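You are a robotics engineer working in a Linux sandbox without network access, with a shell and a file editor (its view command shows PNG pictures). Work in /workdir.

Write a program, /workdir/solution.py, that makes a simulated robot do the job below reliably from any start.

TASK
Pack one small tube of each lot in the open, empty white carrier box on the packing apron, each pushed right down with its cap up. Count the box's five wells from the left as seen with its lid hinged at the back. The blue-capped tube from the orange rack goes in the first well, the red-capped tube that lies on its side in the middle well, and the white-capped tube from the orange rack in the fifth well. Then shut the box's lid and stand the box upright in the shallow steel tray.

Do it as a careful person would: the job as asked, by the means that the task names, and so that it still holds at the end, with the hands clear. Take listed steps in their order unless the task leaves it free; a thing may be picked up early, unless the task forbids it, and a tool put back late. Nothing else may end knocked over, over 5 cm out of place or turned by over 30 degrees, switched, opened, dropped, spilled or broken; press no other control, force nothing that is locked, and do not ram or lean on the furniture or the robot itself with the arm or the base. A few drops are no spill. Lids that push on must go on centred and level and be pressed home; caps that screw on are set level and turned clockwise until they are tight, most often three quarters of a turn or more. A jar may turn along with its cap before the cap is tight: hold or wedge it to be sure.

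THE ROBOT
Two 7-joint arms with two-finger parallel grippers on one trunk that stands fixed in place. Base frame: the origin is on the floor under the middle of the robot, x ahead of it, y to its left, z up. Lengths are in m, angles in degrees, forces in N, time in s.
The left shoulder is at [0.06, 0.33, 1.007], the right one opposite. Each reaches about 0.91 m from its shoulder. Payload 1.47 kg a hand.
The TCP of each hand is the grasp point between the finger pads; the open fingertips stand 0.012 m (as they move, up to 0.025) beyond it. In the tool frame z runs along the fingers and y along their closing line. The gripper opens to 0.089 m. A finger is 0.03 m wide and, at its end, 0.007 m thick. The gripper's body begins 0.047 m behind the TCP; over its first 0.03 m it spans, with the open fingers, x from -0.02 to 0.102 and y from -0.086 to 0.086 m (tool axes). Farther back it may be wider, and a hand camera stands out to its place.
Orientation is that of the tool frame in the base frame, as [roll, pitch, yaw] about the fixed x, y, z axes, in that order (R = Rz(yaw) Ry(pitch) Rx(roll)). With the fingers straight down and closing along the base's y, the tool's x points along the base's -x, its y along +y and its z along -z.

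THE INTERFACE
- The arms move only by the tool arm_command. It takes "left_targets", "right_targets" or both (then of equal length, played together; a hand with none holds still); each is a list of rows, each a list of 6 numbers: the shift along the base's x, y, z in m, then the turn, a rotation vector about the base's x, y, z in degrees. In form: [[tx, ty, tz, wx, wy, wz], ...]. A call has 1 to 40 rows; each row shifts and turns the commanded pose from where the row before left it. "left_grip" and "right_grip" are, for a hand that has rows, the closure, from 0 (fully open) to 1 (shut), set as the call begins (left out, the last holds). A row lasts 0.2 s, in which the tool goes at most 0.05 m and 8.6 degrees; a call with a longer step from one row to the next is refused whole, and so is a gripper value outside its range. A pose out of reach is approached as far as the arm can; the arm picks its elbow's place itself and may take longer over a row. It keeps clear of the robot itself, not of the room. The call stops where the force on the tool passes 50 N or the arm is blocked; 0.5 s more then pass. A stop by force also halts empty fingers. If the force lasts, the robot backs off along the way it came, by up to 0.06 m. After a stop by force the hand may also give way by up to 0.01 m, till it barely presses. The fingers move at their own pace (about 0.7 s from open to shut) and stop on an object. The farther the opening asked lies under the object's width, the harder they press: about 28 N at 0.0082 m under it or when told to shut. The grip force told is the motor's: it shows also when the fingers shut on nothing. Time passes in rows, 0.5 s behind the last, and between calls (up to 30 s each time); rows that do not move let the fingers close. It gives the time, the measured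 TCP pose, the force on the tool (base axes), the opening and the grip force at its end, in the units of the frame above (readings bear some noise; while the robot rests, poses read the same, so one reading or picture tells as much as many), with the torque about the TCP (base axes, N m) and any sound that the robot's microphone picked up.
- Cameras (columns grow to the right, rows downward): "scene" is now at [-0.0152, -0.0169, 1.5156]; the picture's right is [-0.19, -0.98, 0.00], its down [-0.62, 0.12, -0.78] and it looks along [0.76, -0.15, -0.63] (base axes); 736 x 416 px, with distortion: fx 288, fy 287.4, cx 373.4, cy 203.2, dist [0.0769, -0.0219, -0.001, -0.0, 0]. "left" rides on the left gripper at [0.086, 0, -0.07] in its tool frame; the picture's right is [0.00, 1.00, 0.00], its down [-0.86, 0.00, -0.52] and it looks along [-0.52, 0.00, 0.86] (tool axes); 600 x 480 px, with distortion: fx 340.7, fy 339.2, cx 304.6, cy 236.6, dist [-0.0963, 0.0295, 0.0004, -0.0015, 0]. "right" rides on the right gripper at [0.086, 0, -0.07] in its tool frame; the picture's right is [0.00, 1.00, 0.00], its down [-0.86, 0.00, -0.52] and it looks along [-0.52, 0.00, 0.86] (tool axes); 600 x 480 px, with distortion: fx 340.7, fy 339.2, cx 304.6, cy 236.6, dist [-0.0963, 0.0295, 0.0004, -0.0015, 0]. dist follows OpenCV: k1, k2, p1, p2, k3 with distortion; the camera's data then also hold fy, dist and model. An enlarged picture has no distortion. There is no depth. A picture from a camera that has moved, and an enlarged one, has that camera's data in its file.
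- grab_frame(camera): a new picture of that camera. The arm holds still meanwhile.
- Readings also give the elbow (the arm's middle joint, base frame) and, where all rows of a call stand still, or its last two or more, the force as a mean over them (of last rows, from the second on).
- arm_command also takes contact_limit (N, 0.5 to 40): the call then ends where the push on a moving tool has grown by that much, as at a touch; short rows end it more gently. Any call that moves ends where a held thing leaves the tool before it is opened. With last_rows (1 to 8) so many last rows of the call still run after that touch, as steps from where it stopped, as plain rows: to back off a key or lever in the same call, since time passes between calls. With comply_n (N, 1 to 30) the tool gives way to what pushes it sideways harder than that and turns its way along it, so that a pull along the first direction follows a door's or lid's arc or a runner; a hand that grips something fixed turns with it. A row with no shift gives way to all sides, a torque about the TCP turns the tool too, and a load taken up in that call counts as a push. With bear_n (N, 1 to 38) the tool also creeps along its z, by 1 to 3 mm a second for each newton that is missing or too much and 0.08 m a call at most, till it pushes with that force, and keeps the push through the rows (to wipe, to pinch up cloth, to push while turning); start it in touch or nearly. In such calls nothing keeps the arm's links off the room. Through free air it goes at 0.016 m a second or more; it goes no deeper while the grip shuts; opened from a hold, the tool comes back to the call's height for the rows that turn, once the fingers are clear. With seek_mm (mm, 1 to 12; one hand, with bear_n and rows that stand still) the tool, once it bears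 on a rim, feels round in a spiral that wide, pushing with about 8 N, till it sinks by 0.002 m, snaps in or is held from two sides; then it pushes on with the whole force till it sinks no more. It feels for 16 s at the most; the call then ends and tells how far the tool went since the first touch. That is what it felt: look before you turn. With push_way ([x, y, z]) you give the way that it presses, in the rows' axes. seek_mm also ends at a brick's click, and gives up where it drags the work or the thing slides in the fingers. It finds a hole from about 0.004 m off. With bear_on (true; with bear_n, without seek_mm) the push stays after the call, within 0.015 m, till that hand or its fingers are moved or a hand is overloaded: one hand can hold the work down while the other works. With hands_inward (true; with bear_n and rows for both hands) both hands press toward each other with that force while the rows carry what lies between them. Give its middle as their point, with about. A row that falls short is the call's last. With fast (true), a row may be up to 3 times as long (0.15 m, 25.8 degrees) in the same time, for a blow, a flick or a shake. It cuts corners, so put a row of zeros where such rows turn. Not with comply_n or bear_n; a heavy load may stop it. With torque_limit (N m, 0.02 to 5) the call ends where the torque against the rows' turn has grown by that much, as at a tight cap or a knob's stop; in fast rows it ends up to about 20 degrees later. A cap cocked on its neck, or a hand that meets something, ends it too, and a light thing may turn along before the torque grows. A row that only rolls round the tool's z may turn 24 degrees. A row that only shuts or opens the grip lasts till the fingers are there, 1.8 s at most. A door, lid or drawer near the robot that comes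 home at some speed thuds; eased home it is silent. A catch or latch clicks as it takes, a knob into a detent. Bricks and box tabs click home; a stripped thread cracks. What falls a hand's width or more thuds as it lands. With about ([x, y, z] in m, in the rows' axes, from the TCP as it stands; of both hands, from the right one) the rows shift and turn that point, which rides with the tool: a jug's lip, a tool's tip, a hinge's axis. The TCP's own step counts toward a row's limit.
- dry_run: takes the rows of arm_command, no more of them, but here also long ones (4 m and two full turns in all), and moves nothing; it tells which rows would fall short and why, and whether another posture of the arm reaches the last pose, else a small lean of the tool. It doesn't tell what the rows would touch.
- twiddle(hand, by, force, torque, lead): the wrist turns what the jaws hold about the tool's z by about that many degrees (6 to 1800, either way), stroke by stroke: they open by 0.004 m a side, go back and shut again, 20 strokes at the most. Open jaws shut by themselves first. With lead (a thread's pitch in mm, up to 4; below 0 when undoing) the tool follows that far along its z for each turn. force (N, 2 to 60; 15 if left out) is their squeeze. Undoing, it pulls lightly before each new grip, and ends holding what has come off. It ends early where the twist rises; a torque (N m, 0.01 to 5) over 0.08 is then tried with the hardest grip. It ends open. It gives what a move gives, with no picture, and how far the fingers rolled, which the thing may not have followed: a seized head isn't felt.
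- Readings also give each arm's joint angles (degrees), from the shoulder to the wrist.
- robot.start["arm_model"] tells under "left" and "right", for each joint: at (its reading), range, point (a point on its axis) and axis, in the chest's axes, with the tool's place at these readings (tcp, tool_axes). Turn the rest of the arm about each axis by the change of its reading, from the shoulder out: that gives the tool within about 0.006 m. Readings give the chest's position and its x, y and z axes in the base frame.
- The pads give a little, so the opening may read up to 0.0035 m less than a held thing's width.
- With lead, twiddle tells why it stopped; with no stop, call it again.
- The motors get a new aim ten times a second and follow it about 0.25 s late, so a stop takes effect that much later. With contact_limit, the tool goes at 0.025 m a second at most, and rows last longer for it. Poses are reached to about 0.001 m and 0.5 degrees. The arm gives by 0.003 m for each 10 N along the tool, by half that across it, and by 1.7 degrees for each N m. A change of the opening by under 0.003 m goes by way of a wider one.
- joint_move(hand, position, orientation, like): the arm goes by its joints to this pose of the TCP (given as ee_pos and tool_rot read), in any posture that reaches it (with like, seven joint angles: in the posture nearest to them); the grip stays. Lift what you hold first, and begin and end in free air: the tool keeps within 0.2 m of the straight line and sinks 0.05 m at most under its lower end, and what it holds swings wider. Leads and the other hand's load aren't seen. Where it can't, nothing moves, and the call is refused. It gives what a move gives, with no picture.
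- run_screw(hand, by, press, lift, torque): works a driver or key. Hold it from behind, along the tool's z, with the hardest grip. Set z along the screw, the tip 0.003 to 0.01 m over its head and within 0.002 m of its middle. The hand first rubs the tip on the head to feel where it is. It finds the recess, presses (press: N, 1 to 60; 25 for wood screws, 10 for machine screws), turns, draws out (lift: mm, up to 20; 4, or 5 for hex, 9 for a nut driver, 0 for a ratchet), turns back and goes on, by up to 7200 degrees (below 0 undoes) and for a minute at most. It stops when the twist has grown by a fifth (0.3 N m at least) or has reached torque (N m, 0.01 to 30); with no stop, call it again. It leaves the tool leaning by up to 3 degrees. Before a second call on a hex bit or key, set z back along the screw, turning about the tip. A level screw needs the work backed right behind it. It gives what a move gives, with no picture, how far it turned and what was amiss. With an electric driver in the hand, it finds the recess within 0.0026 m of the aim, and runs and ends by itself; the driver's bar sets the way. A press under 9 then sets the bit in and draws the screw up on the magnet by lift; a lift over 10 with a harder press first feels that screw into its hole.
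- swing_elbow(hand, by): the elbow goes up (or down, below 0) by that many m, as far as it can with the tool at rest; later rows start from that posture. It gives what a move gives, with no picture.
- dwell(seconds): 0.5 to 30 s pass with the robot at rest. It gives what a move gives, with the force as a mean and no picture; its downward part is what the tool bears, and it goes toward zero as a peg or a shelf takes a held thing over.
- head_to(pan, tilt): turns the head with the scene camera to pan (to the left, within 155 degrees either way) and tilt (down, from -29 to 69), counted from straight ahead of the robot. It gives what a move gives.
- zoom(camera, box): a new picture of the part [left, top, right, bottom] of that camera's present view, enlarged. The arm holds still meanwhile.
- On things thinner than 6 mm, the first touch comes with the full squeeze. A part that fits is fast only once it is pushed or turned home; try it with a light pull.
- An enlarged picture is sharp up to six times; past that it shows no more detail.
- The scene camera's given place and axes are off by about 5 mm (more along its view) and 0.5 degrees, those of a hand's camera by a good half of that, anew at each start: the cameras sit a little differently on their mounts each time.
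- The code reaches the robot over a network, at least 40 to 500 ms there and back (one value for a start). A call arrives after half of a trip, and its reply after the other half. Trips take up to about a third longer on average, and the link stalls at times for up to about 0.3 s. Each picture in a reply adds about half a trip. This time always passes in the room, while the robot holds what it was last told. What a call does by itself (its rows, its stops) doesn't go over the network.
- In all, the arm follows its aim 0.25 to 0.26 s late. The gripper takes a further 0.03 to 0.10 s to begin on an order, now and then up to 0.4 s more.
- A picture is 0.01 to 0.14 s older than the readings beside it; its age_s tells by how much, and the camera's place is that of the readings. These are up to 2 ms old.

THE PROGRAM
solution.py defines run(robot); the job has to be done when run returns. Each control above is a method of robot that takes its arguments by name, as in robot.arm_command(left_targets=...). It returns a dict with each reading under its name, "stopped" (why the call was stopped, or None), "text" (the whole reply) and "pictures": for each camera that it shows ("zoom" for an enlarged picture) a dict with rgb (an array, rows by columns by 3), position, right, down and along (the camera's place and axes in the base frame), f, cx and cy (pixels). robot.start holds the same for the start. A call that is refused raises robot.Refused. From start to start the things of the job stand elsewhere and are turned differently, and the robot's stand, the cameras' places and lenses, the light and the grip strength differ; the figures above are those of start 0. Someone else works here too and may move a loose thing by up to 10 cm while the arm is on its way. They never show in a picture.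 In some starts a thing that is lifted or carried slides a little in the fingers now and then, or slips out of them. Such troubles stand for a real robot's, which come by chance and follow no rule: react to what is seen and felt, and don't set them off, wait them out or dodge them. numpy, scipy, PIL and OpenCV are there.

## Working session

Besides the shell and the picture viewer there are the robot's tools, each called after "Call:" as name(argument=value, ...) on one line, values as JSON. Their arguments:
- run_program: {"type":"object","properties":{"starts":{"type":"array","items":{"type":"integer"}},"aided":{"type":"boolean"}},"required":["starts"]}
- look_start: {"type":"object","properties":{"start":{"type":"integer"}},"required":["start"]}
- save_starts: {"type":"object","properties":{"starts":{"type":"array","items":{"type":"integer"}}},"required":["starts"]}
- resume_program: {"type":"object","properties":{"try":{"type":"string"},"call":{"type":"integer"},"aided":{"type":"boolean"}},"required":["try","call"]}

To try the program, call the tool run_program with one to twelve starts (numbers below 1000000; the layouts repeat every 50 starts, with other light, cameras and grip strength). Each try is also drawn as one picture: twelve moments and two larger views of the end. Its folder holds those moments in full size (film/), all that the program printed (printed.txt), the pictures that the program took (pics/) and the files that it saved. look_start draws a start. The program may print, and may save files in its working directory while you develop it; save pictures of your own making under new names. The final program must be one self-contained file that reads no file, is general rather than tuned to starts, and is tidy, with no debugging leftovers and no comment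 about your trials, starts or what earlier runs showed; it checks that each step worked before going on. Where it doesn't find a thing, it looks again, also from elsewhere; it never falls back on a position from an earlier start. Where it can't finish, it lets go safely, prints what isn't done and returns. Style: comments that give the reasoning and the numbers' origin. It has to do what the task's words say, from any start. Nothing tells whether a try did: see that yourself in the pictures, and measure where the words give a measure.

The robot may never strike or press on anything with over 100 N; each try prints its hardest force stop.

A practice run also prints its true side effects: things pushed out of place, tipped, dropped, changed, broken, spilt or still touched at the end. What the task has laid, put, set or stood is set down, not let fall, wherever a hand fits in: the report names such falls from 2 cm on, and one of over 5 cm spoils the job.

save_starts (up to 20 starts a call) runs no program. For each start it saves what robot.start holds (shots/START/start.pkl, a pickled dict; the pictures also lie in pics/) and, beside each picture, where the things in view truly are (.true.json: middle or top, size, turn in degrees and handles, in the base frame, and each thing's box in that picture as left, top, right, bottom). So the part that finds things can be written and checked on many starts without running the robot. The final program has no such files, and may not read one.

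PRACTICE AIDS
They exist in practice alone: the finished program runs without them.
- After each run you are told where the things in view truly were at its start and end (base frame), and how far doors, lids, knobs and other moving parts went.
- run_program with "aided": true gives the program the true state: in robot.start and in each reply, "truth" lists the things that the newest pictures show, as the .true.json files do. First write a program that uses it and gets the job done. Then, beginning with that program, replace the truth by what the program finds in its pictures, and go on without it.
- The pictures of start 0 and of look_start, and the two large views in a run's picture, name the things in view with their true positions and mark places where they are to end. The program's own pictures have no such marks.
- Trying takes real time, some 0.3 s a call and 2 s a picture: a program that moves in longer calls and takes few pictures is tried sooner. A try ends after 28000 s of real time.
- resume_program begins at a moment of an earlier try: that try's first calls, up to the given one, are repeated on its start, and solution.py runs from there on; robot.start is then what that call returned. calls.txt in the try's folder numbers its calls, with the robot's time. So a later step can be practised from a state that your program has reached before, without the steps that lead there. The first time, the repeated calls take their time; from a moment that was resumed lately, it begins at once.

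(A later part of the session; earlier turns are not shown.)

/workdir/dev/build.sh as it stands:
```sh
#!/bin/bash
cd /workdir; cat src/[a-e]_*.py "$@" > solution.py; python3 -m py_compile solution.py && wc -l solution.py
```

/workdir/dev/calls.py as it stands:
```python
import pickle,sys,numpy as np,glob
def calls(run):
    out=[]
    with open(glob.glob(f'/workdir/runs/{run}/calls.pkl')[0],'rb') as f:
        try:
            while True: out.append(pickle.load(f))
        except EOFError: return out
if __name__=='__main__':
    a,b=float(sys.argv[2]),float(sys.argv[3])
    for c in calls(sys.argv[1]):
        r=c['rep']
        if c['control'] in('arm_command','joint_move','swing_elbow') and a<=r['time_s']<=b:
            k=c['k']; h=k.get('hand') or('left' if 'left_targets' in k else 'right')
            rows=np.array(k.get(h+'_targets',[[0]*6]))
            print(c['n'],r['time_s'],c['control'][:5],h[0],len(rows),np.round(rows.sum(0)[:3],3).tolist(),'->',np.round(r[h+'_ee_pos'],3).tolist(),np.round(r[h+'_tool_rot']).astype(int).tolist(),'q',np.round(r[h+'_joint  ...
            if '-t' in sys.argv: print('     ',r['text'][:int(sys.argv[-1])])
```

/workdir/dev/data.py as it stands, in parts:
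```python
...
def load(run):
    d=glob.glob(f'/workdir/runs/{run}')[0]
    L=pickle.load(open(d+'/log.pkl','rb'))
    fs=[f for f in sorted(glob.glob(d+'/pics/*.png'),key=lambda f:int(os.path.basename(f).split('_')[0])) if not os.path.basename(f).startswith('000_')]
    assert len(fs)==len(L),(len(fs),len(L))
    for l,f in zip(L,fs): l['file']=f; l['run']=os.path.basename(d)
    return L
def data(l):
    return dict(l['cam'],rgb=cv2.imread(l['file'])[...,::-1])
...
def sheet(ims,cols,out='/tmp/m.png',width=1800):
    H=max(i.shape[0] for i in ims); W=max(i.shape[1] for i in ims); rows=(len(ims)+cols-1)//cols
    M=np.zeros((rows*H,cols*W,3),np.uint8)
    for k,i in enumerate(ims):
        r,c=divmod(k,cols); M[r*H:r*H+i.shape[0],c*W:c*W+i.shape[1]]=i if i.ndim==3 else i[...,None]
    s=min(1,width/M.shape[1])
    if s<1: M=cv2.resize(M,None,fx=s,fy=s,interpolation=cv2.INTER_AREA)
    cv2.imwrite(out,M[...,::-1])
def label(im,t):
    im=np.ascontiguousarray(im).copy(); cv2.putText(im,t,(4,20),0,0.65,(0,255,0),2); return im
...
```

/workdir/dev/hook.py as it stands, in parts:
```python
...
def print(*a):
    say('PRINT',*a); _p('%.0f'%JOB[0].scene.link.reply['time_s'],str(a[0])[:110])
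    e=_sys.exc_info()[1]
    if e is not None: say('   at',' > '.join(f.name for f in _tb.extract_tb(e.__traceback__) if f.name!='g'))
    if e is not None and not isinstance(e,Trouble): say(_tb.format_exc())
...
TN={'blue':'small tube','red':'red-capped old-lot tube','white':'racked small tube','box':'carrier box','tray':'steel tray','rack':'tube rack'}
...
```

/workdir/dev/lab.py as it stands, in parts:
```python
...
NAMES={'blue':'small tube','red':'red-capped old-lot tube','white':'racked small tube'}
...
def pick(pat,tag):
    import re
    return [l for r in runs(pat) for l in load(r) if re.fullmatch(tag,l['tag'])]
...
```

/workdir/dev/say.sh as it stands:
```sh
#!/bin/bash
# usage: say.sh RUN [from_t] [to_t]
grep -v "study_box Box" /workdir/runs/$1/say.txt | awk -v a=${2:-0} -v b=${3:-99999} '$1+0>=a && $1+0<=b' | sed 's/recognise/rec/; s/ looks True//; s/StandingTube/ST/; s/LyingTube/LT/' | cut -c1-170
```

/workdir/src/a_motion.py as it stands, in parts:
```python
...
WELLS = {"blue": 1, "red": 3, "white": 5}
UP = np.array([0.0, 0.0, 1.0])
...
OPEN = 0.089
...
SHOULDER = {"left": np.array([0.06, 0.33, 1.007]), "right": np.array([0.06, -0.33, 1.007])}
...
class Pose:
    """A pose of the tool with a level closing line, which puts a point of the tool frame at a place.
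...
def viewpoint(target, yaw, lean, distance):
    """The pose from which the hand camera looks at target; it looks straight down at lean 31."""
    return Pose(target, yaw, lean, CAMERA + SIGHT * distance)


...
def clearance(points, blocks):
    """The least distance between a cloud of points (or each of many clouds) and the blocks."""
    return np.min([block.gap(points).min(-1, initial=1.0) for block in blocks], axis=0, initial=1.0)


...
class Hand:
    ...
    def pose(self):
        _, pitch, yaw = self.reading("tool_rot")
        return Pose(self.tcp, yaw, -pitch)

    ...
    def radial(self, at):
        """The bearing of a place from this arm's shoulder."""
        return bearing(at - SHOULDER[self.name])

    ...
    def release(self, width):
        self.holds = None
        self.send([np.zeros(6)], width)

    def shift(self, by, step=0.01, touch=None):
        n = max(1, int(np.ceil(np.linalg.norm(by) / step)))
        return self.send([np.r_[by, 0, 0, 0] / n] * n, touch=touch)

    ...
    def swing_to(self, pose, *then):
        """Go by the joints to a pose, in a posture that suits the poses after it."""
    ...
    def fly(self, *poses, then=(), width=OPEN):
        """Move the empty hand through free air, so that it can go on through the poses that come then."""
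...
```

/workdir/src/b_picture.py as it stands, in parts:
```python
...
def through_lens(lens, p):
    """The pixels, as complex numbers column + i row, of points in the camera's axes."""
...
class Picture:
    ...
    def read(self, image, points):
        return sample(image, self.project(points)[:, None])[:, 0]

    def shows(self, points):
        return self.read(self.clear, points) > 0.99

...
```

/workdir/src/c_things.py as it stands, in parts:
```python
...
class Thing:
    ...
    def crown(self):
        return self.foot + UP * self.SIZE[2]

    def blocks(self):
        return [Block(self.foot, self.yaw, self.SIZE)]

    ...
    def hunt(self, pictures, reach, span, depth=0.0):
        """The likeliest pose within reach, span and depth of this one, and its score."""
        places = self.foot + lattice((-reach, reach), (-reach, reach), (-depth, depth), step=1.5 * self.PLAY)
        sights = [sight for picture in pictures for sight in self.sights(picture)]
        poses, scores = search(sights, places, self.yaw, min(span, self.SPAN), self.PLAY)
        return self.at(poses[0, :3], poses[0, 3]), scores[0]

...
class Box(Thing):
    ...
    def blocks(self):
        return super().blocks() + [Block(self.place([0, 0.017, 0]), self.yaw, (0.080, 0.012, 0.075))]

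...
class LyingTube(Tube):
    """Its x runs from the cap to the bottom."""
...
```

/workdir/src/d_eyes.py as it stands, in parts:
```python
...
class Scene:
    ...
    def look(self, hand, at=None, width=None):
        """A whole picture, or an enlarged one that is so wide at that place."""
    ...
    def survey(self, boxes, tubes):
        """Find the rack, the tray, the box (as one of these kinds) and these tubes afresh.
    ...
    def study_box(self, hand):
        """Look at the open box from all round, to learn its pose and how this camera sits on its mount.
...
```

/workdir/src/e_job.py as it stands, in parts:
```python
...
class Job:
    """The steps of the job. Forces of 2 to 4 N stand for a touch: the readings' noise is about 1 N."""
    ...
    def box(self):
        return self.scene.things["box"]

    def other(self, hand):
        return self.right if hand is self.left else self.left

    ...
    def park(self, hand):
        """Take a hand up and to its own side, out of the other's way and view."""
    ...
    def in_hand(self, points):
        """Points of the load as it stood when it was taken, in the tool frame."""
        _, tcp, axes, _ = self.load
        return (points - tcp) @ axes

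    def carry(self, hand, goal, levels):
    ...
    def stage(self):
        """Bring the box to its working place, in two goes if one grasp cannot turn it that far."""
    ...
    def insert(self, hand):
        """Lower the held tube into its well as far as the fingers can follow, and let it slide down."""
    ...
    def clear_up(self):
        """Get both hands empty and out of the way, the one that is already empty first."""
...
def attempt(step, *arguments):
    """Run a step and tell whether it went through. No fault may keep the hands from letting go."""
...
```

View /tmp/m.png

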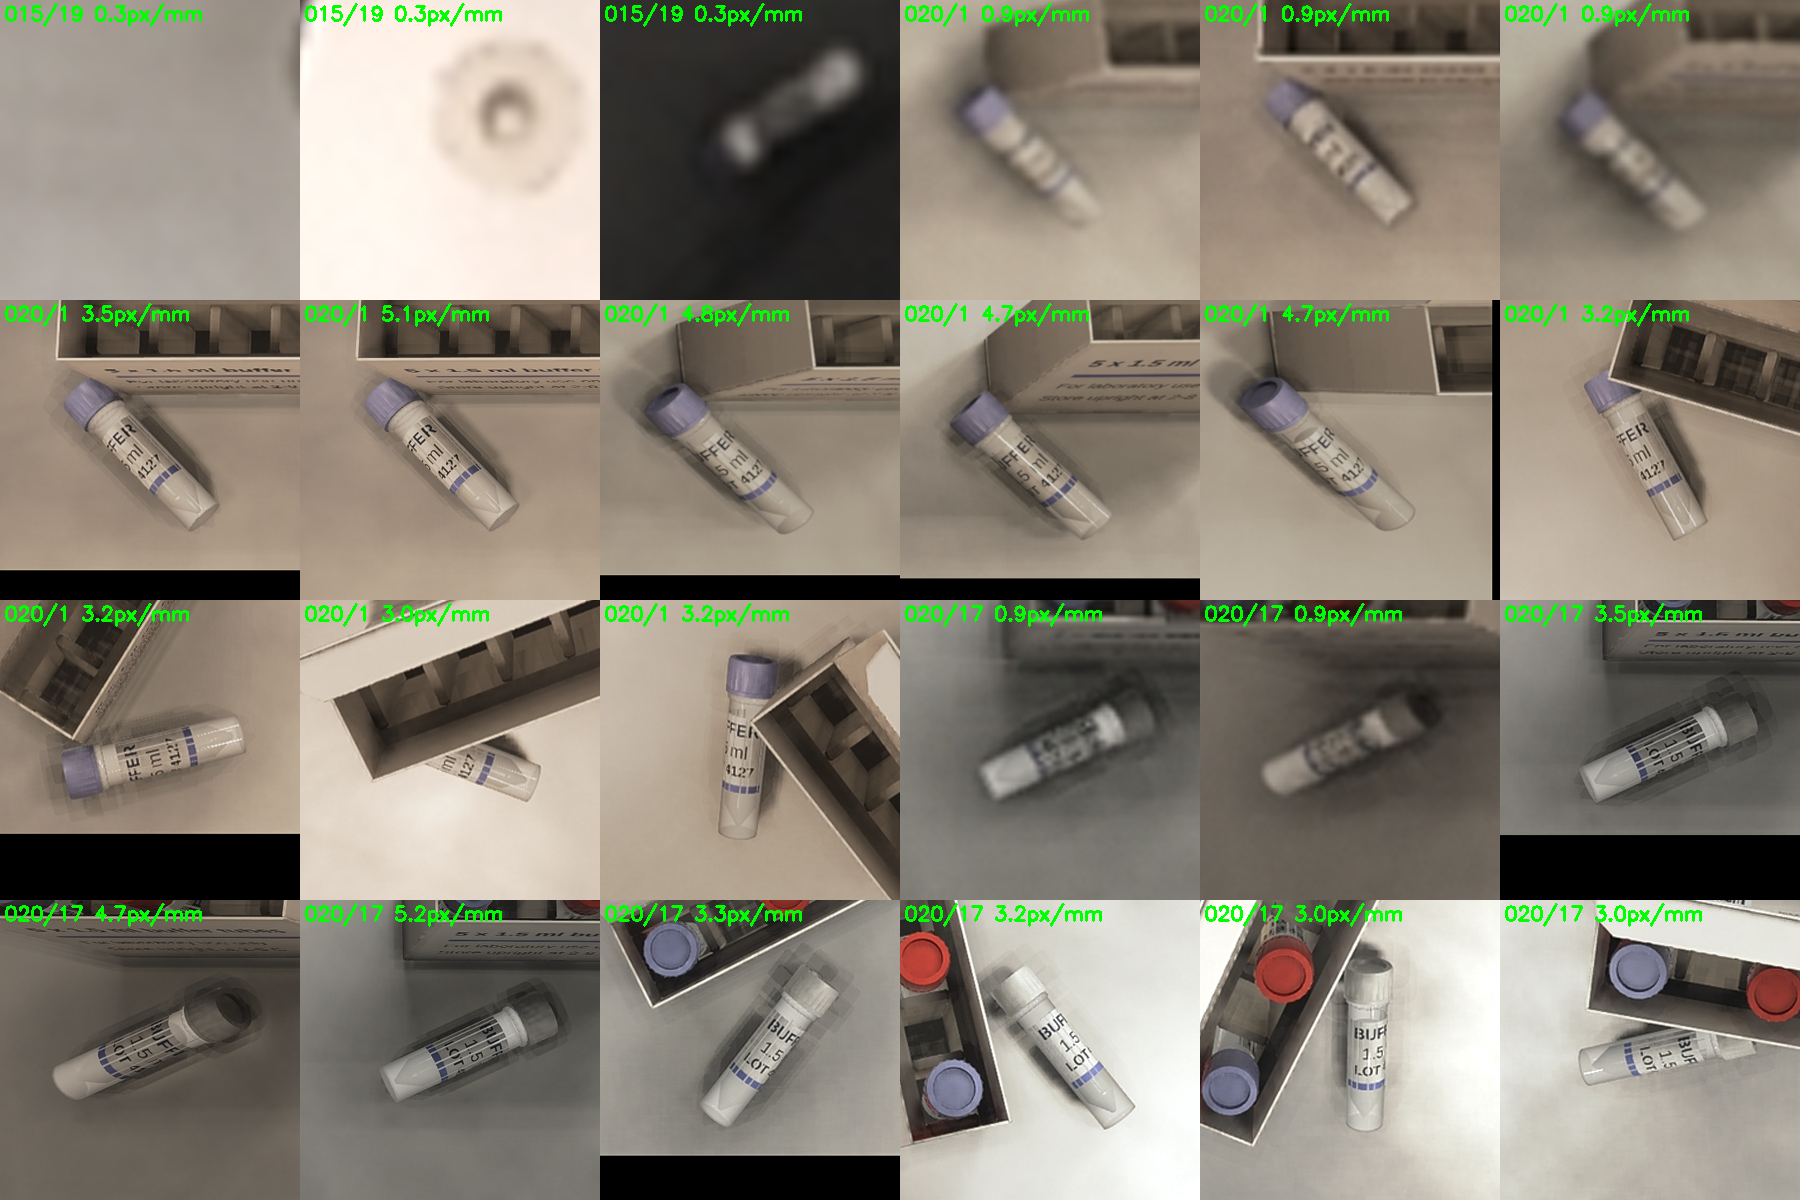

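```bash
cd /workdir && python3 - <<'EOF'
import sys; sys.path.insert(0,'dev')
from data import *
L=load('022_start0'); print(L[60]['T']['racked small tube']); print(L[41]['T']['red-capped old-lot tube'])
EOF
cat > dev/collect.py <<'EOF'


def run(robot):
    job = Job(robot); sc = job.scene
    rng = np.random.default_rng(int(abs(robot.start['left_ee_pos'][0]*1e4+robot.start['right_contact_force'][0]*100))+1)
    sc.survey([Box], job.loose)
    nearer = min(job.hands, key=lambda hand: np.linalg.norm(job.box.foot - SHOULDER[hand.name]))
    for hand in (nearer, job.other(nearer)):
        job.park(job.other(hand)); sc.study_box(hand); job.stage()
    for hand in job.hands: job.park(hand)
    def drop(name):
        hand = job.pick(name); tube = job.load[0]; top, bottom = job.in_hand(tube.ends)
        for _ in range(200):
            at = np.array([sc.edge + rng.uniform(0.11, 0.2), rng.uniform(-0.3, 0.12), sc.table + 0.012])
            if clearance(at[None], sc.blocks(name)) > 0.05: break
        lean = np.sign(tube.UPRIGHT) * (30 + rng.uniform(12, 25)) if tube.UPRIGHT > 0 else 20
        job.carry(hand, Pose(at, hand.pose.yaw + rng.uniform(-30, 30), lean, bottom), tube.LEVELS)
        hand.release(0.05); del sc.things[name]
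        hand.shift(UP * 0.05); job.park(hand)
    def truth(name):
        t = TR[TN[name]]
        return LyingTube(np.r_[t['centre'][:2], sc.table + (0.004 if t['centre'][2] > 0.828 else 0)], 0, name) if t['tilt'] > 60 and 0.8 < t['centre'][2] < 0.835 else None
    def wide(hand): return sc.look(hand)
    def zoom(hand, t): return sc.look(hand, t.crown, t.VIEW)
    def close(hand, t): return sc.look(hand, t.crown, t.VIEW)
    def shoot():
        for x, y in ((0.53, -0.06), (0.60, -0.01)):
            for hand in job.hands:
                hand.release(OPEN); hand.swing_to(Pose([x, y + 0.19 * hand.side, sc.table + 0.28], 0, 40))
            P = [wide(hand) for hand in job.hands]
            for p in P:
                for name in WELLS:
                    t = truth(name)
                    if t and p.shows(t.crown[None])[0] and (name != 'red' or x < 0.55): zoom(p.hand, t)
        for hand in job.hands: job.park(hand)
        for name in ('blue', 'white'):
            t = truth(name)
            if t:
                hand = job.right if t.foot[1] < 0.03 else job.left
                for turn, lean, d in ((60 * -hand.side, 36, 0.22), (50 * -hand.side, 60, 0.17)):
                    hand.fly(viewpoint(t.crown, hand.radial(t.foot) + turn, lean, d)); p = close(hand, t)
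                    if lean < 40: sc.things[name] = t.hunt([p], 0.001, 180)[0]
                job.park(hand)
    for name in ('blue', 'white'):
        if not attempt(drop, name): job.clear_up(); sc.things.pop(name, None)
    attempt(shoot)
    for _ in range(2):
        for name in ('blue', 'white'):
            if isinstance(sc.things.get(name), LyingTube):
                t = sc.things[name]; goals = []
                for _ in range(25):
                    at = np.array([sc.edge + rng.uniform(0.08, 0.25), rng.uniform(-0.35, 0.2), sc.table])
                    goals.append((rng.uniform(0, 300), t.at(at, rng.uniform(-180, 180))))
                if rng.random() < 0.3:
                    tray = sc.things['tray']; goals += [(0, t.at(tray.foot + UP * 0.004, rng.uniform(-180, 180))) for _ in range(5)]
                sc.confirm = lambda name, *h, **k: sc.things[name]
                if not attempt(job.move, name, goals): job.clear_up()
                del sc.confirm
        attempt(shoot)
EOF
dev/build.sh dev/hook.py dev/collect.py
```

```text
{'name': 'racked small tube', 'centre': [0.665, -0.172, 0.826], 'size': [0.013, 0.013, 0.047], 'yaw': 8.0, 'tilt': 88, 'foot_top_z': [0.817, 0.835]}
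{'name': 'red-capped old-lot tube', 'centre': [0.581, -0.041, 0.826], 'size': [0.013, 0.013, 0.047], 'yaw': -168.0, 'tilt': 88, 'foot_top_z': [0.817, 0.835]}
1718 solution.py
```

Call:
run_program(starts=[9,10,11], aided=true)

```text
start 9: the program ran to its end; ended at 408 s after 281 calls; force stops 0; side effects: none; picture: runs/023_start9/film.png
truly, at the start (base frame, m): small tube middle [0.757, -0.186, 0.846], turned -90.0 degrees; first well of the carrier box in dial pocket 4 top [0.657, 0.141, 0.822], turned -64.0 degrees; racked small tube middle [0.757, -0.108, 0.846], turned -90.0 degrees; last well of the carrier box in dial pocket 4 top [0.683, 0.087, 0.822], turned -64.0 degrees; red-capped old-lot tube middle [0.653, 0.003, 0.826], turned 0.0 degrees; middle well of the carrier box in dial pocket 4 top [0.67, 0.114, 0.822], turned -64.0 degrees; box lid middle [0.685, 0.121, 0.883], turned to 120.0 degrees (shut 0.0, open 115.0); carrier box middle [0.67, 0.114, 0.845], turned -64.0 degrees; steel tray middle [0.547, -0.297, 0.828], turned 93.0 degrees; print button middle [0.763, -0.565, 0.9], slid to -0.0 (shut 0.0, open 0.004); reject bin middle [0.715, -0.86, 0.855], turned -94.0 degrees; label printer cord middle [0.795, -0.673, 0.831]; shipping carton left flap middle [0.712, -0.969, 0.904], turned to 7.0 degrees (shut -90.0, open 60.0); label printer middle [0.801, -0.535, 0.857], turned -90.0 degrees; label printer plug middle [0.852, -0.728, 0.872], turned -90.0 degrees; printer lid middle [0.841, -0.535, 0.902], turned to -0.0 degrees (shut 0.0, open 105.0)
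truly, at the end (base frame, m): small tube middle [0.598, 0.163, 0.826], turned -165.0 degrees; first well of the carrier box in dial pocket 4 top [0.622, -0.131, 0.822], turned -90.0 degrees; racked small tube middle [0.702, 0.128, 0.826], turned -4.0 degrees; last well of the carrier box in dial pocket 4 top [0.621, -0.191, 0.822], turned -90.0 degrees; red-capped old-lot tube middle [0.652, 0.002, 0.826], turned 0.0 degrees; middle well of the carrier box in dial pocket 4 top [0.621, -0.161, 0.822], turned -90.0 degrees; box lid middle [0.639, -0.161, 0.883], turned to 120.1 degrees (shut 0.0, open 115.0); carrier box middle [0.621, -0.161, 0.845], turned -90.0 degrees; steel tray middle [0.547, -0.297, 0.828], turned 93.0 degrees; print button middle [0.763, -0.565, 0.9], slid to -0.0 (shut 0.0, open 0.004); index button middle [0.796, 0.463, 0.895], slid to -0.0 (shut 0.0, open 0.004); check button middle [0.796, 0.398, 0.895], slid to -0.0 (shut 0.0, open 0.004); reset button middle [0.796, 0.527, 0.895], slid to -0.0 (shut 0.0, open 0.004); emergency stop button middle [0.8, 0.591, 0.916], slid to 0.0 (shut 0.0, open 0.007); label printer middle [0.801, -0.535, 0.857], turned -90.0 degrees; printer lid middle [0.841, -0.535, 0.902], turned to -0.0 degrees (shut 0.0, open 105.0)
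truly, parts that move: box lid turns from 0 (shut) to 115 (open) degrees: 120 at the start, 120 to 120.1 on the way, 120.1 at the end; print button slides from 0 (shut) to 4 (open) mm: -0 at the start, -0 to -0 on the way, -0 at the end; shipping carton left flap turns from -90 (shut) to 60 (open) degrees: 7 at the start, 7 to 7 on the way, 7 at the end; printer lid turns from 0 (shut) to 105 (open) degrees: -0 at the start, -0 to -0 on the way, -0 at the end; check button slides from 0 (shut) to 4 (open) mm: -0 at the start, -0 to -0 on the way, -0 at the end; top drawer slides from 0 (shut) to 340 (open) mm: 0 at the start, 0 to 0 on the way, 0 at the end; check scale tare button slides from 0 (shut) to 2 (open) mm: -0 at the start, -0 to -0 on the way, -0 at the end; box lid turns from 0 (shut) to 115 (open) degrees: 120 at the start, 120 to 120 on the way, 120 at the end

start 10: the program ran to its end; ended at 412 s after 275 calls; force stops 0; side effects: none; picture: runs/023_start10/film.png
truly, at the start (base frame, m): small tube middle [0.757, -0.186, 0.846], turned -90.0 degrees; first well of the carrier box in dial pocket 4 top [0.608, 0.127, 0.822], turned -47.0 degrees; racked small tube middle [0.757, -0.108, 0.846], turned -90.0 degrees; last well of the carrier box in dial pocket 4 top [0.648, 0.083, 0.822], turned -47.0 degrees; red-capped old-lot tube middle [0.653, 0.003, 0.826], turned 0.0 degrees; middle well of the carrier box in dial pocket 4 top [0.628, 0.105, 0.822], turned -47.0 degrees; box lid middle [0.641, 0.116, 0.883], turned to 120.0 degrees (shut 0.0, open 115.0); carrier box middle [0.628, 0.105, 0.845], turned -47.0 degrees; steel tray middle [0.614, -0.362, 0.828], turned -130.0 degrees; tube rack middle [0.77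, -0.16, 0.831], turned -90.0 degrees; top drawer middle [0.592, 0.14, 0.655], slid to 0.0 (shut 0.0, open 0.34)
truly, at the end (base frame, m): small tube middle [0.61, 0.197, 0.826], turned -116.0 degrees; first well of the carrier box in dial pocket 4 top [0.628, -0.131, 0.822], turned -96.0 degrees; racked small tube middle [0.663, -0.23, 0.826], turned -84.0 degrees; last well of the carrier box in dial pocket 4 top [0.621, -0.191, 0.822], turned -96.0 degrees; red-capped old-lot tube middle [0.653, 0.003, 0.826], turned 0.0 degrees; middle well of the carrier box in dial pocket 4 top [0.624, -0.161, 0.822], turned -96.0 degrees; box lid middle [0.642, -0.163, 0.883], turned to 121.3 degrees (shut 0.0, open 115.0); carrier box middle [0.624, -0.161, 0.845], turned -96.0 degrees; steel tray middle [0.614, -0.363, 0.828], turned -131.0 degrees; print button middle [0.763, -0.565, 0.9], slid to -0.0 (shut 0.0, open 0.004); index button middle [0.796, 0.463, 0.895], slid to -0.0 (shut 0.0, open 0.004); check button middle [0.796, 0.398, 0.895], slid to -0.0 (shut 0.0, open 0.004); reset button middle [0.796, 0.527, 0.895], slid to -0.0 (shut 0.0, open 0.004); emergency stop button middle [0.8, 0.591, 0.916], slid to 0.0 (shut 0.0, open 0.007); label printer middle [0.801, -0.535, 0.857], turned -90.0 degrees; printer lid middle [0.841, -0.535, 0.902], turned to -0.0 degrees (shut 0.0, open 105.0)
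truly, parts that move: box lid turns from 0 (shut) to 115 (open) degrees: 120 at the start, 120 to 121.3 on the way, 121.3 at the end; top drawer slides from 0 (shut) to 340 (open) mm: 0 at the start, 0 to 0 on the way, 0 at the end; check scale tare button slides from 0 (shut) to 2 (open) mm: -0 at the start, -0 to -0 on the way, -0 at the end; print button slides from 0 (shut) to 4 (open) mm: -0 at the start, -0 to -0 on the way, -0 at the end; check button slides from 0 (shut) to 4 (open) mm: -0 at the start, -0 to -0 on the way, -0 at the end; printer lid turns from 0 (shut) to 105 (open) degrees: -0 at the start, -0 to -0 on the way, -0 at the end; box lid turns from 0 (shut) to 115 (open) degrees: 120 at the start, 120 to 120 on the way, 120 at the end; index button slides from 0 (shut) to 4 (open) mm: -0 at the start, -0 to -0 on the way, -0 at the end

start 11: the program ran to its end; ended at 301 s after 224 calls; force stops 0; side effects: spare tube on the floor; picture: runs/023_start11/film.png
truly, at the start (base frame, m): small tube middle [0.757, -0.236, 0.846], turned -90.0 degrees; first well of the carrier box in dial pocket 4 top [0.629, 0.026, 0.822], turned 43.0 degrees; racked small tube middle [0.757, -0.158, 0.846], turned -90.0 degrees; last well of the carrier box in dial pocket 4 top [0.673, 0.066, 0.822], turned 43.0 degrees; red-capped old-lot tube middle [0.653, -0.047, 0.826], turned 0.0 degrees; middle well of the carrier box in dial pocket 4 top [0.651, 0.046, 0.822], turned 43.0 degrees; box lid middle [0.639, 0.058, 0.883], turned to 120.0 degrees (shut 0.0, open 115.0); carrier box middle [0.651, 0.046, 0.845], turned 43.0 degrees; steel tray middle [0.502, -0.067, 0.828], turned 89.0 degrees
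truly, at the end (base frame, m): small tube middle [0.604, -0.089, 0.826], turned -160.0 degrees; first well of the carrier box in dial pocket 4 top [0.637, 0.07, 0.822], turned -90.0 degrees; racked small tube middle [0.131, -0.395, 0.006], turned 168.0 degrees; last well of the carrier box in dial pocket 4 top [0.637, 0.01, 0.822], turned -90.0 degrees; red-capped old-lot tube middle [0.653, -0.047, 0.826], turned 0.0 degrees; middle well of the carrier box in dial pocket 4 top [0.637, 0.04, 0.822], turned -90.0 degrees; box lid middle [0.654, 0.04, 0.883], turned to 120.1 degrees (shut 0.0, open 115.0); carrier box middle [0.637, 0.04, 0.845], turned -90.0 degrees; steel tray middle [0.502, -0.067, 0.828], turned 89.0 degrees; reset button middle [0.796, 0.477, 0.895], slid to -0.0 (shut 0.0, open 0.004); index button middle [0.796, 0.413, 0.895], slid to -0.0 (shut 0.0, open 0.004); emergency stop button middle [0.8, 0.541, 0.916], slid to 0.0 (shut 0.0, open 0.007); print button middle [0.763, -0.615, 0.9], slid to -0.0 (shut 0.0, open 0.004); check button middle [0.796, 0.348, 0.895], slid to -0.0 (shut 0.0, open 0.004); label printer middle [0.801, -0.585, 0.857], turned -90.0 degrees; printer lid middle [0.841, -0.585, 0.902], turned to -0.0 degrees (shut 0.0, open 105.0)
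truly, parts that move: box lid turns from 0 (shut) to 115 (open) degrees: 120 at the start, 120 to 120.1 on the way, 120.1 at the end; index button slides from 0 (shut) to 4 (open) mm: -0 at the start, -0 to -0 on the way, -0 at the end; check button slides from 0 (shut) to 4 (open) mm: -0 at the start, -0 to -0 on the way, -0 at the end; print button slides from 0 (shut) to 4 (open) mm: -0 at the start, -0 to -0 on the way, -0 at the end; printer lid turns from 0 (shut) to 105 (open) degrees: -0 at the start, -0 to -0 on the way, -0 at the end; check scale tare button slides from 0 (shut) to 2 (open) mm: -0 at the start, -0 to -0 on the way, -0 at the end; box lid turns from 0 (shut) to 115 (open) degrees: 120 at the start, 120 to 120 on the way, 120 at the end; top drawer slides from 0 (shut) to 340 (open) mm: 0 at the start, 0 to 0 on the way, 0 at the end
264 Trouble: the right fingers stopped at 0.0335 m, not 0.047 m
```

```bash
cd /workdir && for s in 9 10 11; do echo == $s; dev/say.sh 023_start$s 120 | grep -v "#" | grep -v touch; done; python3 - <<'EOF'
import sys; sys.path.insert(0,'dev')
from calls import *
for s in (9,10,11):
  print(s)
  for nm in('small tube','racked small tube'):
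    last=None
    for c in calls(f'023_start{s}'):
        t=c['T'].get(nm)
        if t and (last is None or np.linalg.norm(np.subtract(t['centre'],last))>0.004): last=t['centre']; print('  ',nm,c['n'],c['rep'].get('time_s'),t['centre'],t['tilt'])
EOF
```

```text
== 9
 132.3 PICK white
 147.3    took right white opening 0.0129 yaw 10 lean 30 twist -8
 204.9 MOVE blue
 222.8    took right blue opening 0.0473 yaw 88 lean 20 twist 50
 232.6    SET_DOWN right [0.548, -0.295, 0.848] yaw 3 lean 20 twist -1 [25.4, 0.6, -21.2, 140.2, -0.6, 19.3, 1.6]
 241.6 MOVE white
 255.6    took left white opening 0.0100 yaw 23 lean 0 twist 50
 259.5    SET_DOWN left [0.704, 0.138, 0.845] yaw 28 lean 0 twist 45 [-0.7, 51.9, 30.8, 63.7, -25.5, 70.7, 56.9]
 311.3 MOVE blue
 323.3    took right blue opening 0.0471 yaw 2 lean 20 twist -2
 331.7    SET_DOWN right [0.6, 0.163, 0.844] yaw 14 lean 20 twist -29 [28.8, 49.5, 25.1, 71.5, -38.9, 49.8, 51.5]
 339.6 MOVE white
 352.7    took left white opening 0.0100 yaw 29 lean 0 twist 46
 356.7    SET_DOWN left [0.702, 0.135, 0.845] yaw 87 lean 0 twist 104 [6.5, 48.5, 17.1, 65.7, -13.7, 67.7, 110.1]
== 10
 133.2 PICK white
 146.3    took right white opening 0.0124 yaw 10 lean 30 twist -8
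 203.5 MOVE blue
 217.9    took right blue opening 0.0103 yaw -18 lean 20 twist -56
 227.7    SET_DOWN right [0.608, -0.369, 0.852] yaw 17 lean 20 twist 21 [-77.5, 37.8, 76.0, 122.4, -49.6, 36.8, 10.4]
 238.5 MOVE white
 253.5    took right white opening 0.0472 yaw 129 lean 20 twist 105
 262.8    SET_DOWN right [0.695, -0.308, 0.844] yaw 11 lean 20 twist 9 [19.9, 28.8, -20.3, 105.6, 25.3, 29.4, -27.9]
 310.2 MOVE blue
 325.5    took right blue opening 0.0468 yaw 106 lean 45 twist 111
 337.7    SET_DOWN right [0.607, 0.192, 0.845] yaw 64 lean 45 twist 20 [44.3, 45.1, 0.2, 84.7, 63.8, 14.8, -76.9]
 345.6 MOVE white
 357.8    took right white opening 0.0468 yaw 9 lean 20 twist 7
 363.0    SET_DOWN right [0.663, -0.226, 0.844] yaw 98 lean 20 twist 88 [-27.6, 42.0, 40.6, 88.9, -6.9, 58.0, -88.9]
== 11
 128.5    took right blue opening 0.0129 yaw -0 lean 30 twist -8
 140.4 PICK white
 153.2    took right white opening 0.0130 yaw 6 lean 30 twist -8
 195.4 MOVE blue
 208.6    took right blue opening 0.0105 yaw 57 lean 0 twist 53
 212.9    SET_DOWN right [0.639, -0.17, 0.845] yaw 108 lean 0 twist 93 [-1.1, 32.6, 20.5, 92.9, -13.3, 56.6, -84.9]
 250.5 MOVE blue
 264.2 PRINT Trouble: the right fingers stopped at 0.0335 m, not 0.047 m
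 264.2    at attempt > move > take > grip
 264.2 CLEAR_UP
9
   small tube 1 0.8 [0.757, -0.186, 0.846] 0
   small tube 79 119.2 [0.757, -0.186, 0.875] 2
   small tube 80 124.9 [0.639, 0.102, 0.854] 23
   small tube 81 126.0 [0.618, 0.103, 0.826] 88
   small tube 154 224.9 [0.618, 0.103, 0.839] 88
   small tube 155 232.6 [0.544, -0.295, 0.856] 88
   small tube 156 236.4 [0.547, -0.295, 0.83] 88
   small tube 222 324.9 [0.55, -0.295, 0.856] 89
   small tube 223 331.7 [0.598, 0.161, 0.835] 89
   small tube 224 333.8 [0.599, 0.163, 0.826] 89
   racked small tube 1 0.8 [0.757, -0.108, 0.846] 0
   racked small tube 96 148.7 [0.756, -0.109, 0.876] 1
   racked small tube 97 153.7 [0.6, 0.069, 0.853] 22
   racked small tube 98 154.8 [0.588, 0.064, 0.826] 88
   racked small tube 169 256.7 [0.587, 0.064, 0.836] 88
   racked small tube 170 259.5 [0.698, 0.131, 0.837] 88
   racked small tube 171 261.8 [0.695, 0.135, 0.826] 88
   racked small tube 236 353.9 [0.694, 0.135, 0.839] 87
   racked small tube 237 356.7 [0.703, 0.129, 0.836] 87
   racked small tube 238 358.9 [0.703, 0.128, 0.826] 87
10
   small tube 1 0.8 [0.757, -0.186, 0.846] 0
   small tube 78 120.3 [0.757, -0.185, 0.874] 1
   small tube 79 126.0 [0.631, 0.099, 0.857] 17
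   small tube 80 127.2 [0.612, 0.104, 0.826] 88
   small tube 150 219.5 [0.613, 0.103, 0.839] 88
   small tube 151 227.7 [0.609, -0.367, 0.859] 88
   small tube 152 231.8 [0.612, -0.368, 0.83] 88
   small tube 216 327.5 [0.612, -0.37, 0.859] 89
   small tube 217 336.1 [0.614, 0.117, 0.836] 90
   small tube 218 337.7 [0.611, 0.199, 0.835] 90
   small tube 219 339.8 [0.61, 0.196, 0.826] 90
   racked small tube 1 0.8 [0.757, -0.108, 0.846] 0
   racked small tube 95 147.8 [0.757, -0.109, 0.875] 0
   racked small tube 96 152.0 [0.591, -0.048, 0.856] 15
   racked small tube 97 153.2 [0.586, -0.083, 0.826] 88
   racked small tube 98 155.0 [0.593, -0.094, 0.826] 88
   racked small tube 164 255.8 [0.592, -0.094, 0.839] 89
   racked small tube 165 262.8 [0.692, -0.31, 0.836] 89
   racked small tube 166 264.9 [0.691, -0.309, 0.826] 89
   racked small tube 231 359.2 [0.695, -0.309, 0.838] 89
   racked small tube 232 363.0 [0.663, -0.231, 0.833] 89
   racked small tube 233 364.8 [0.663, -0.229, 0.826] 89
11
   small tube 1 1.1 [0.757, -0.236, 0.846] 0
   small tube 88 129.9 [0.757, -0.237, 0.875] 1
   small tube 89 133.0 [0.623, -0.255, 0.853] 23
   small tube 90 134.2 [0.613, -0.272, 0.826] 88
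   small tube 108 162.5 [0.651, -0.301, 0.826] 88
   small tube 147 209.9 [0.651, -0.301, 0.837] 88
   small tube 148 212.9 [0.641, -0.176, 0.836] 88
   small tube 149 214.9 [0.641, -0.175, 0.826] 88
   small tube 178 245.6 [0.622, -0.132, 0.826] 88
   small tube 179 246.6 [0.604, -0.089, 0.826] 88
   racked small tube 1 1.1 [0.757, -0.158, 0.846] 0
   racked small tube 105 154.8 [0.757, -0.159, 0.875] 1
   racked small tube 106 159.8 [0.569, -0.261, 0.854] 15
   racked small tube 107 160.9 [0.575, -0.265, 0.844] 12
   racked small tube 108 162.5 [0.442, -0.302, 0.768] 132
   racked small tube 109 163.5 [0.195, -0.425, 0.006] 89
   racked small tube 110 165.7 [0.131, -0.395, 0.006] 88
```

View /workdir/runs/023_start11/film.png

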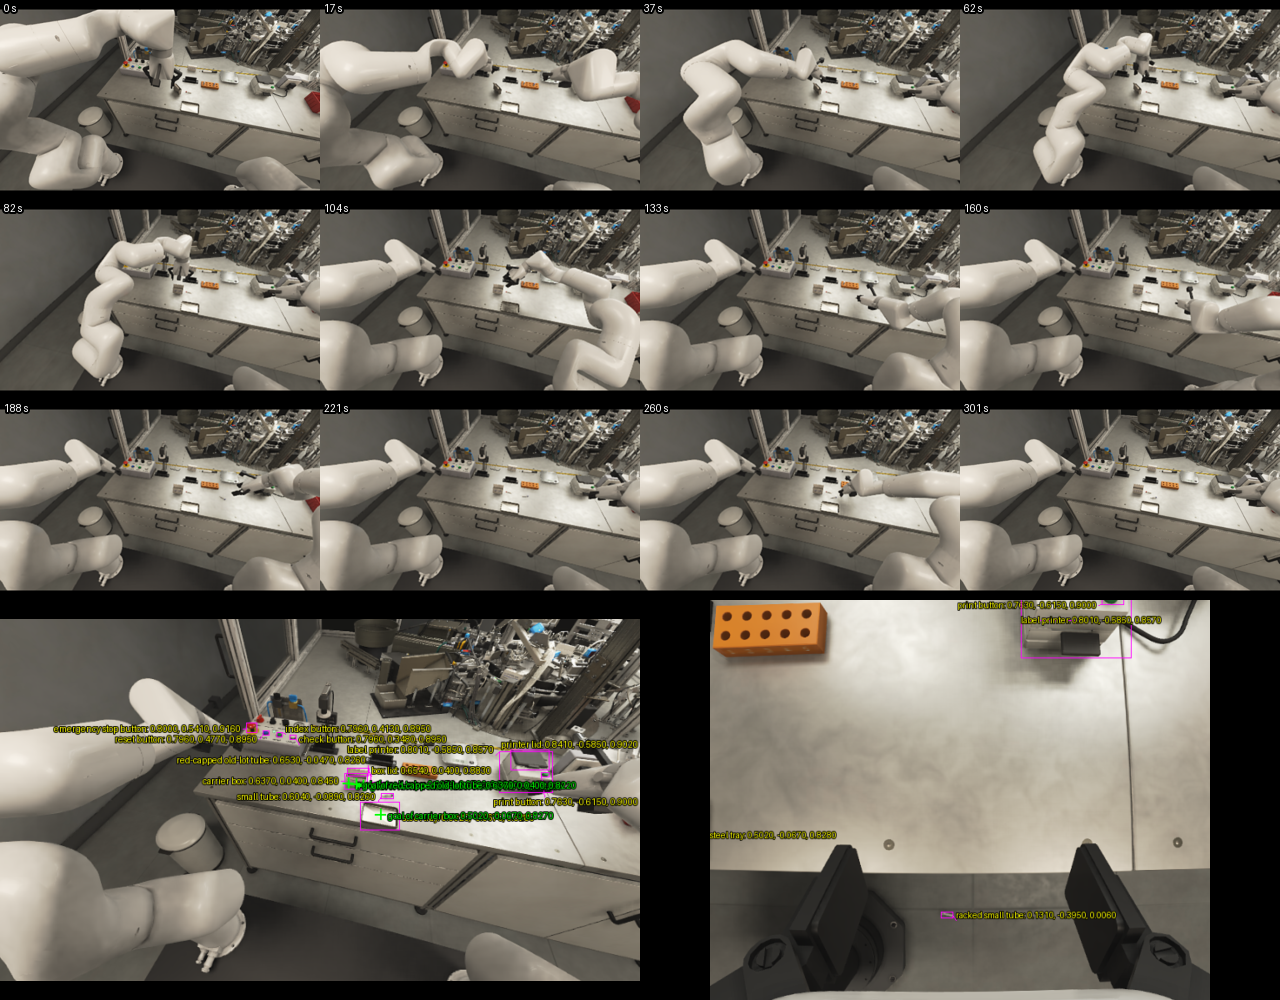

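```bash
cd /workdir && cat > /tmp/v.py <<'EOF'
exec(open('dev/lab.py').read())
def crop(l,nm,half=0.036,size=225):
    t=l['T'].get(NAMES[nm]); c=np.array(t['centre']); cam=l['cam']; p=(c-cam['position'])@np.column_stack([cam['right'],cam['down'],cam['along']]); z=through_lens(cam,p)
    if not(p[2]>0 and 20<z.real<580 and 20<z.imag<460): return None
    s=cam['f']/p[2]; im=data(l)['rgb']; h=size/2; M=cv2.getAffineTransform(np.float32([[z.real,z.imag],[z.real+half*s,z.imag],[z.real,z.imag+half*s]]),np.float32([[h,h],[size,h],[h,size]]))
    return label(cv2.warpAffine(im,M,(size,size),flags=cv2.INTER_CUBIC),f"{l['run'][9:]} {s/1000:.1f}"),abs(z-(300+240j))
out=[]
for r in ('023_start9','023_start10'):
    for l in load(r):
        if l['tag'].startswith('shoot'):
            c=crop(l,'white')
            if c and (l['tag']=='shoot/wide' and len(out)%2==0 or c[1]<60 and l['tag']!='shoot/wide'): out.append(c[0])
print(len(out)); sheet(out[:48],8)
EOF
python3 /tmp/v.py
```

```text
36
```

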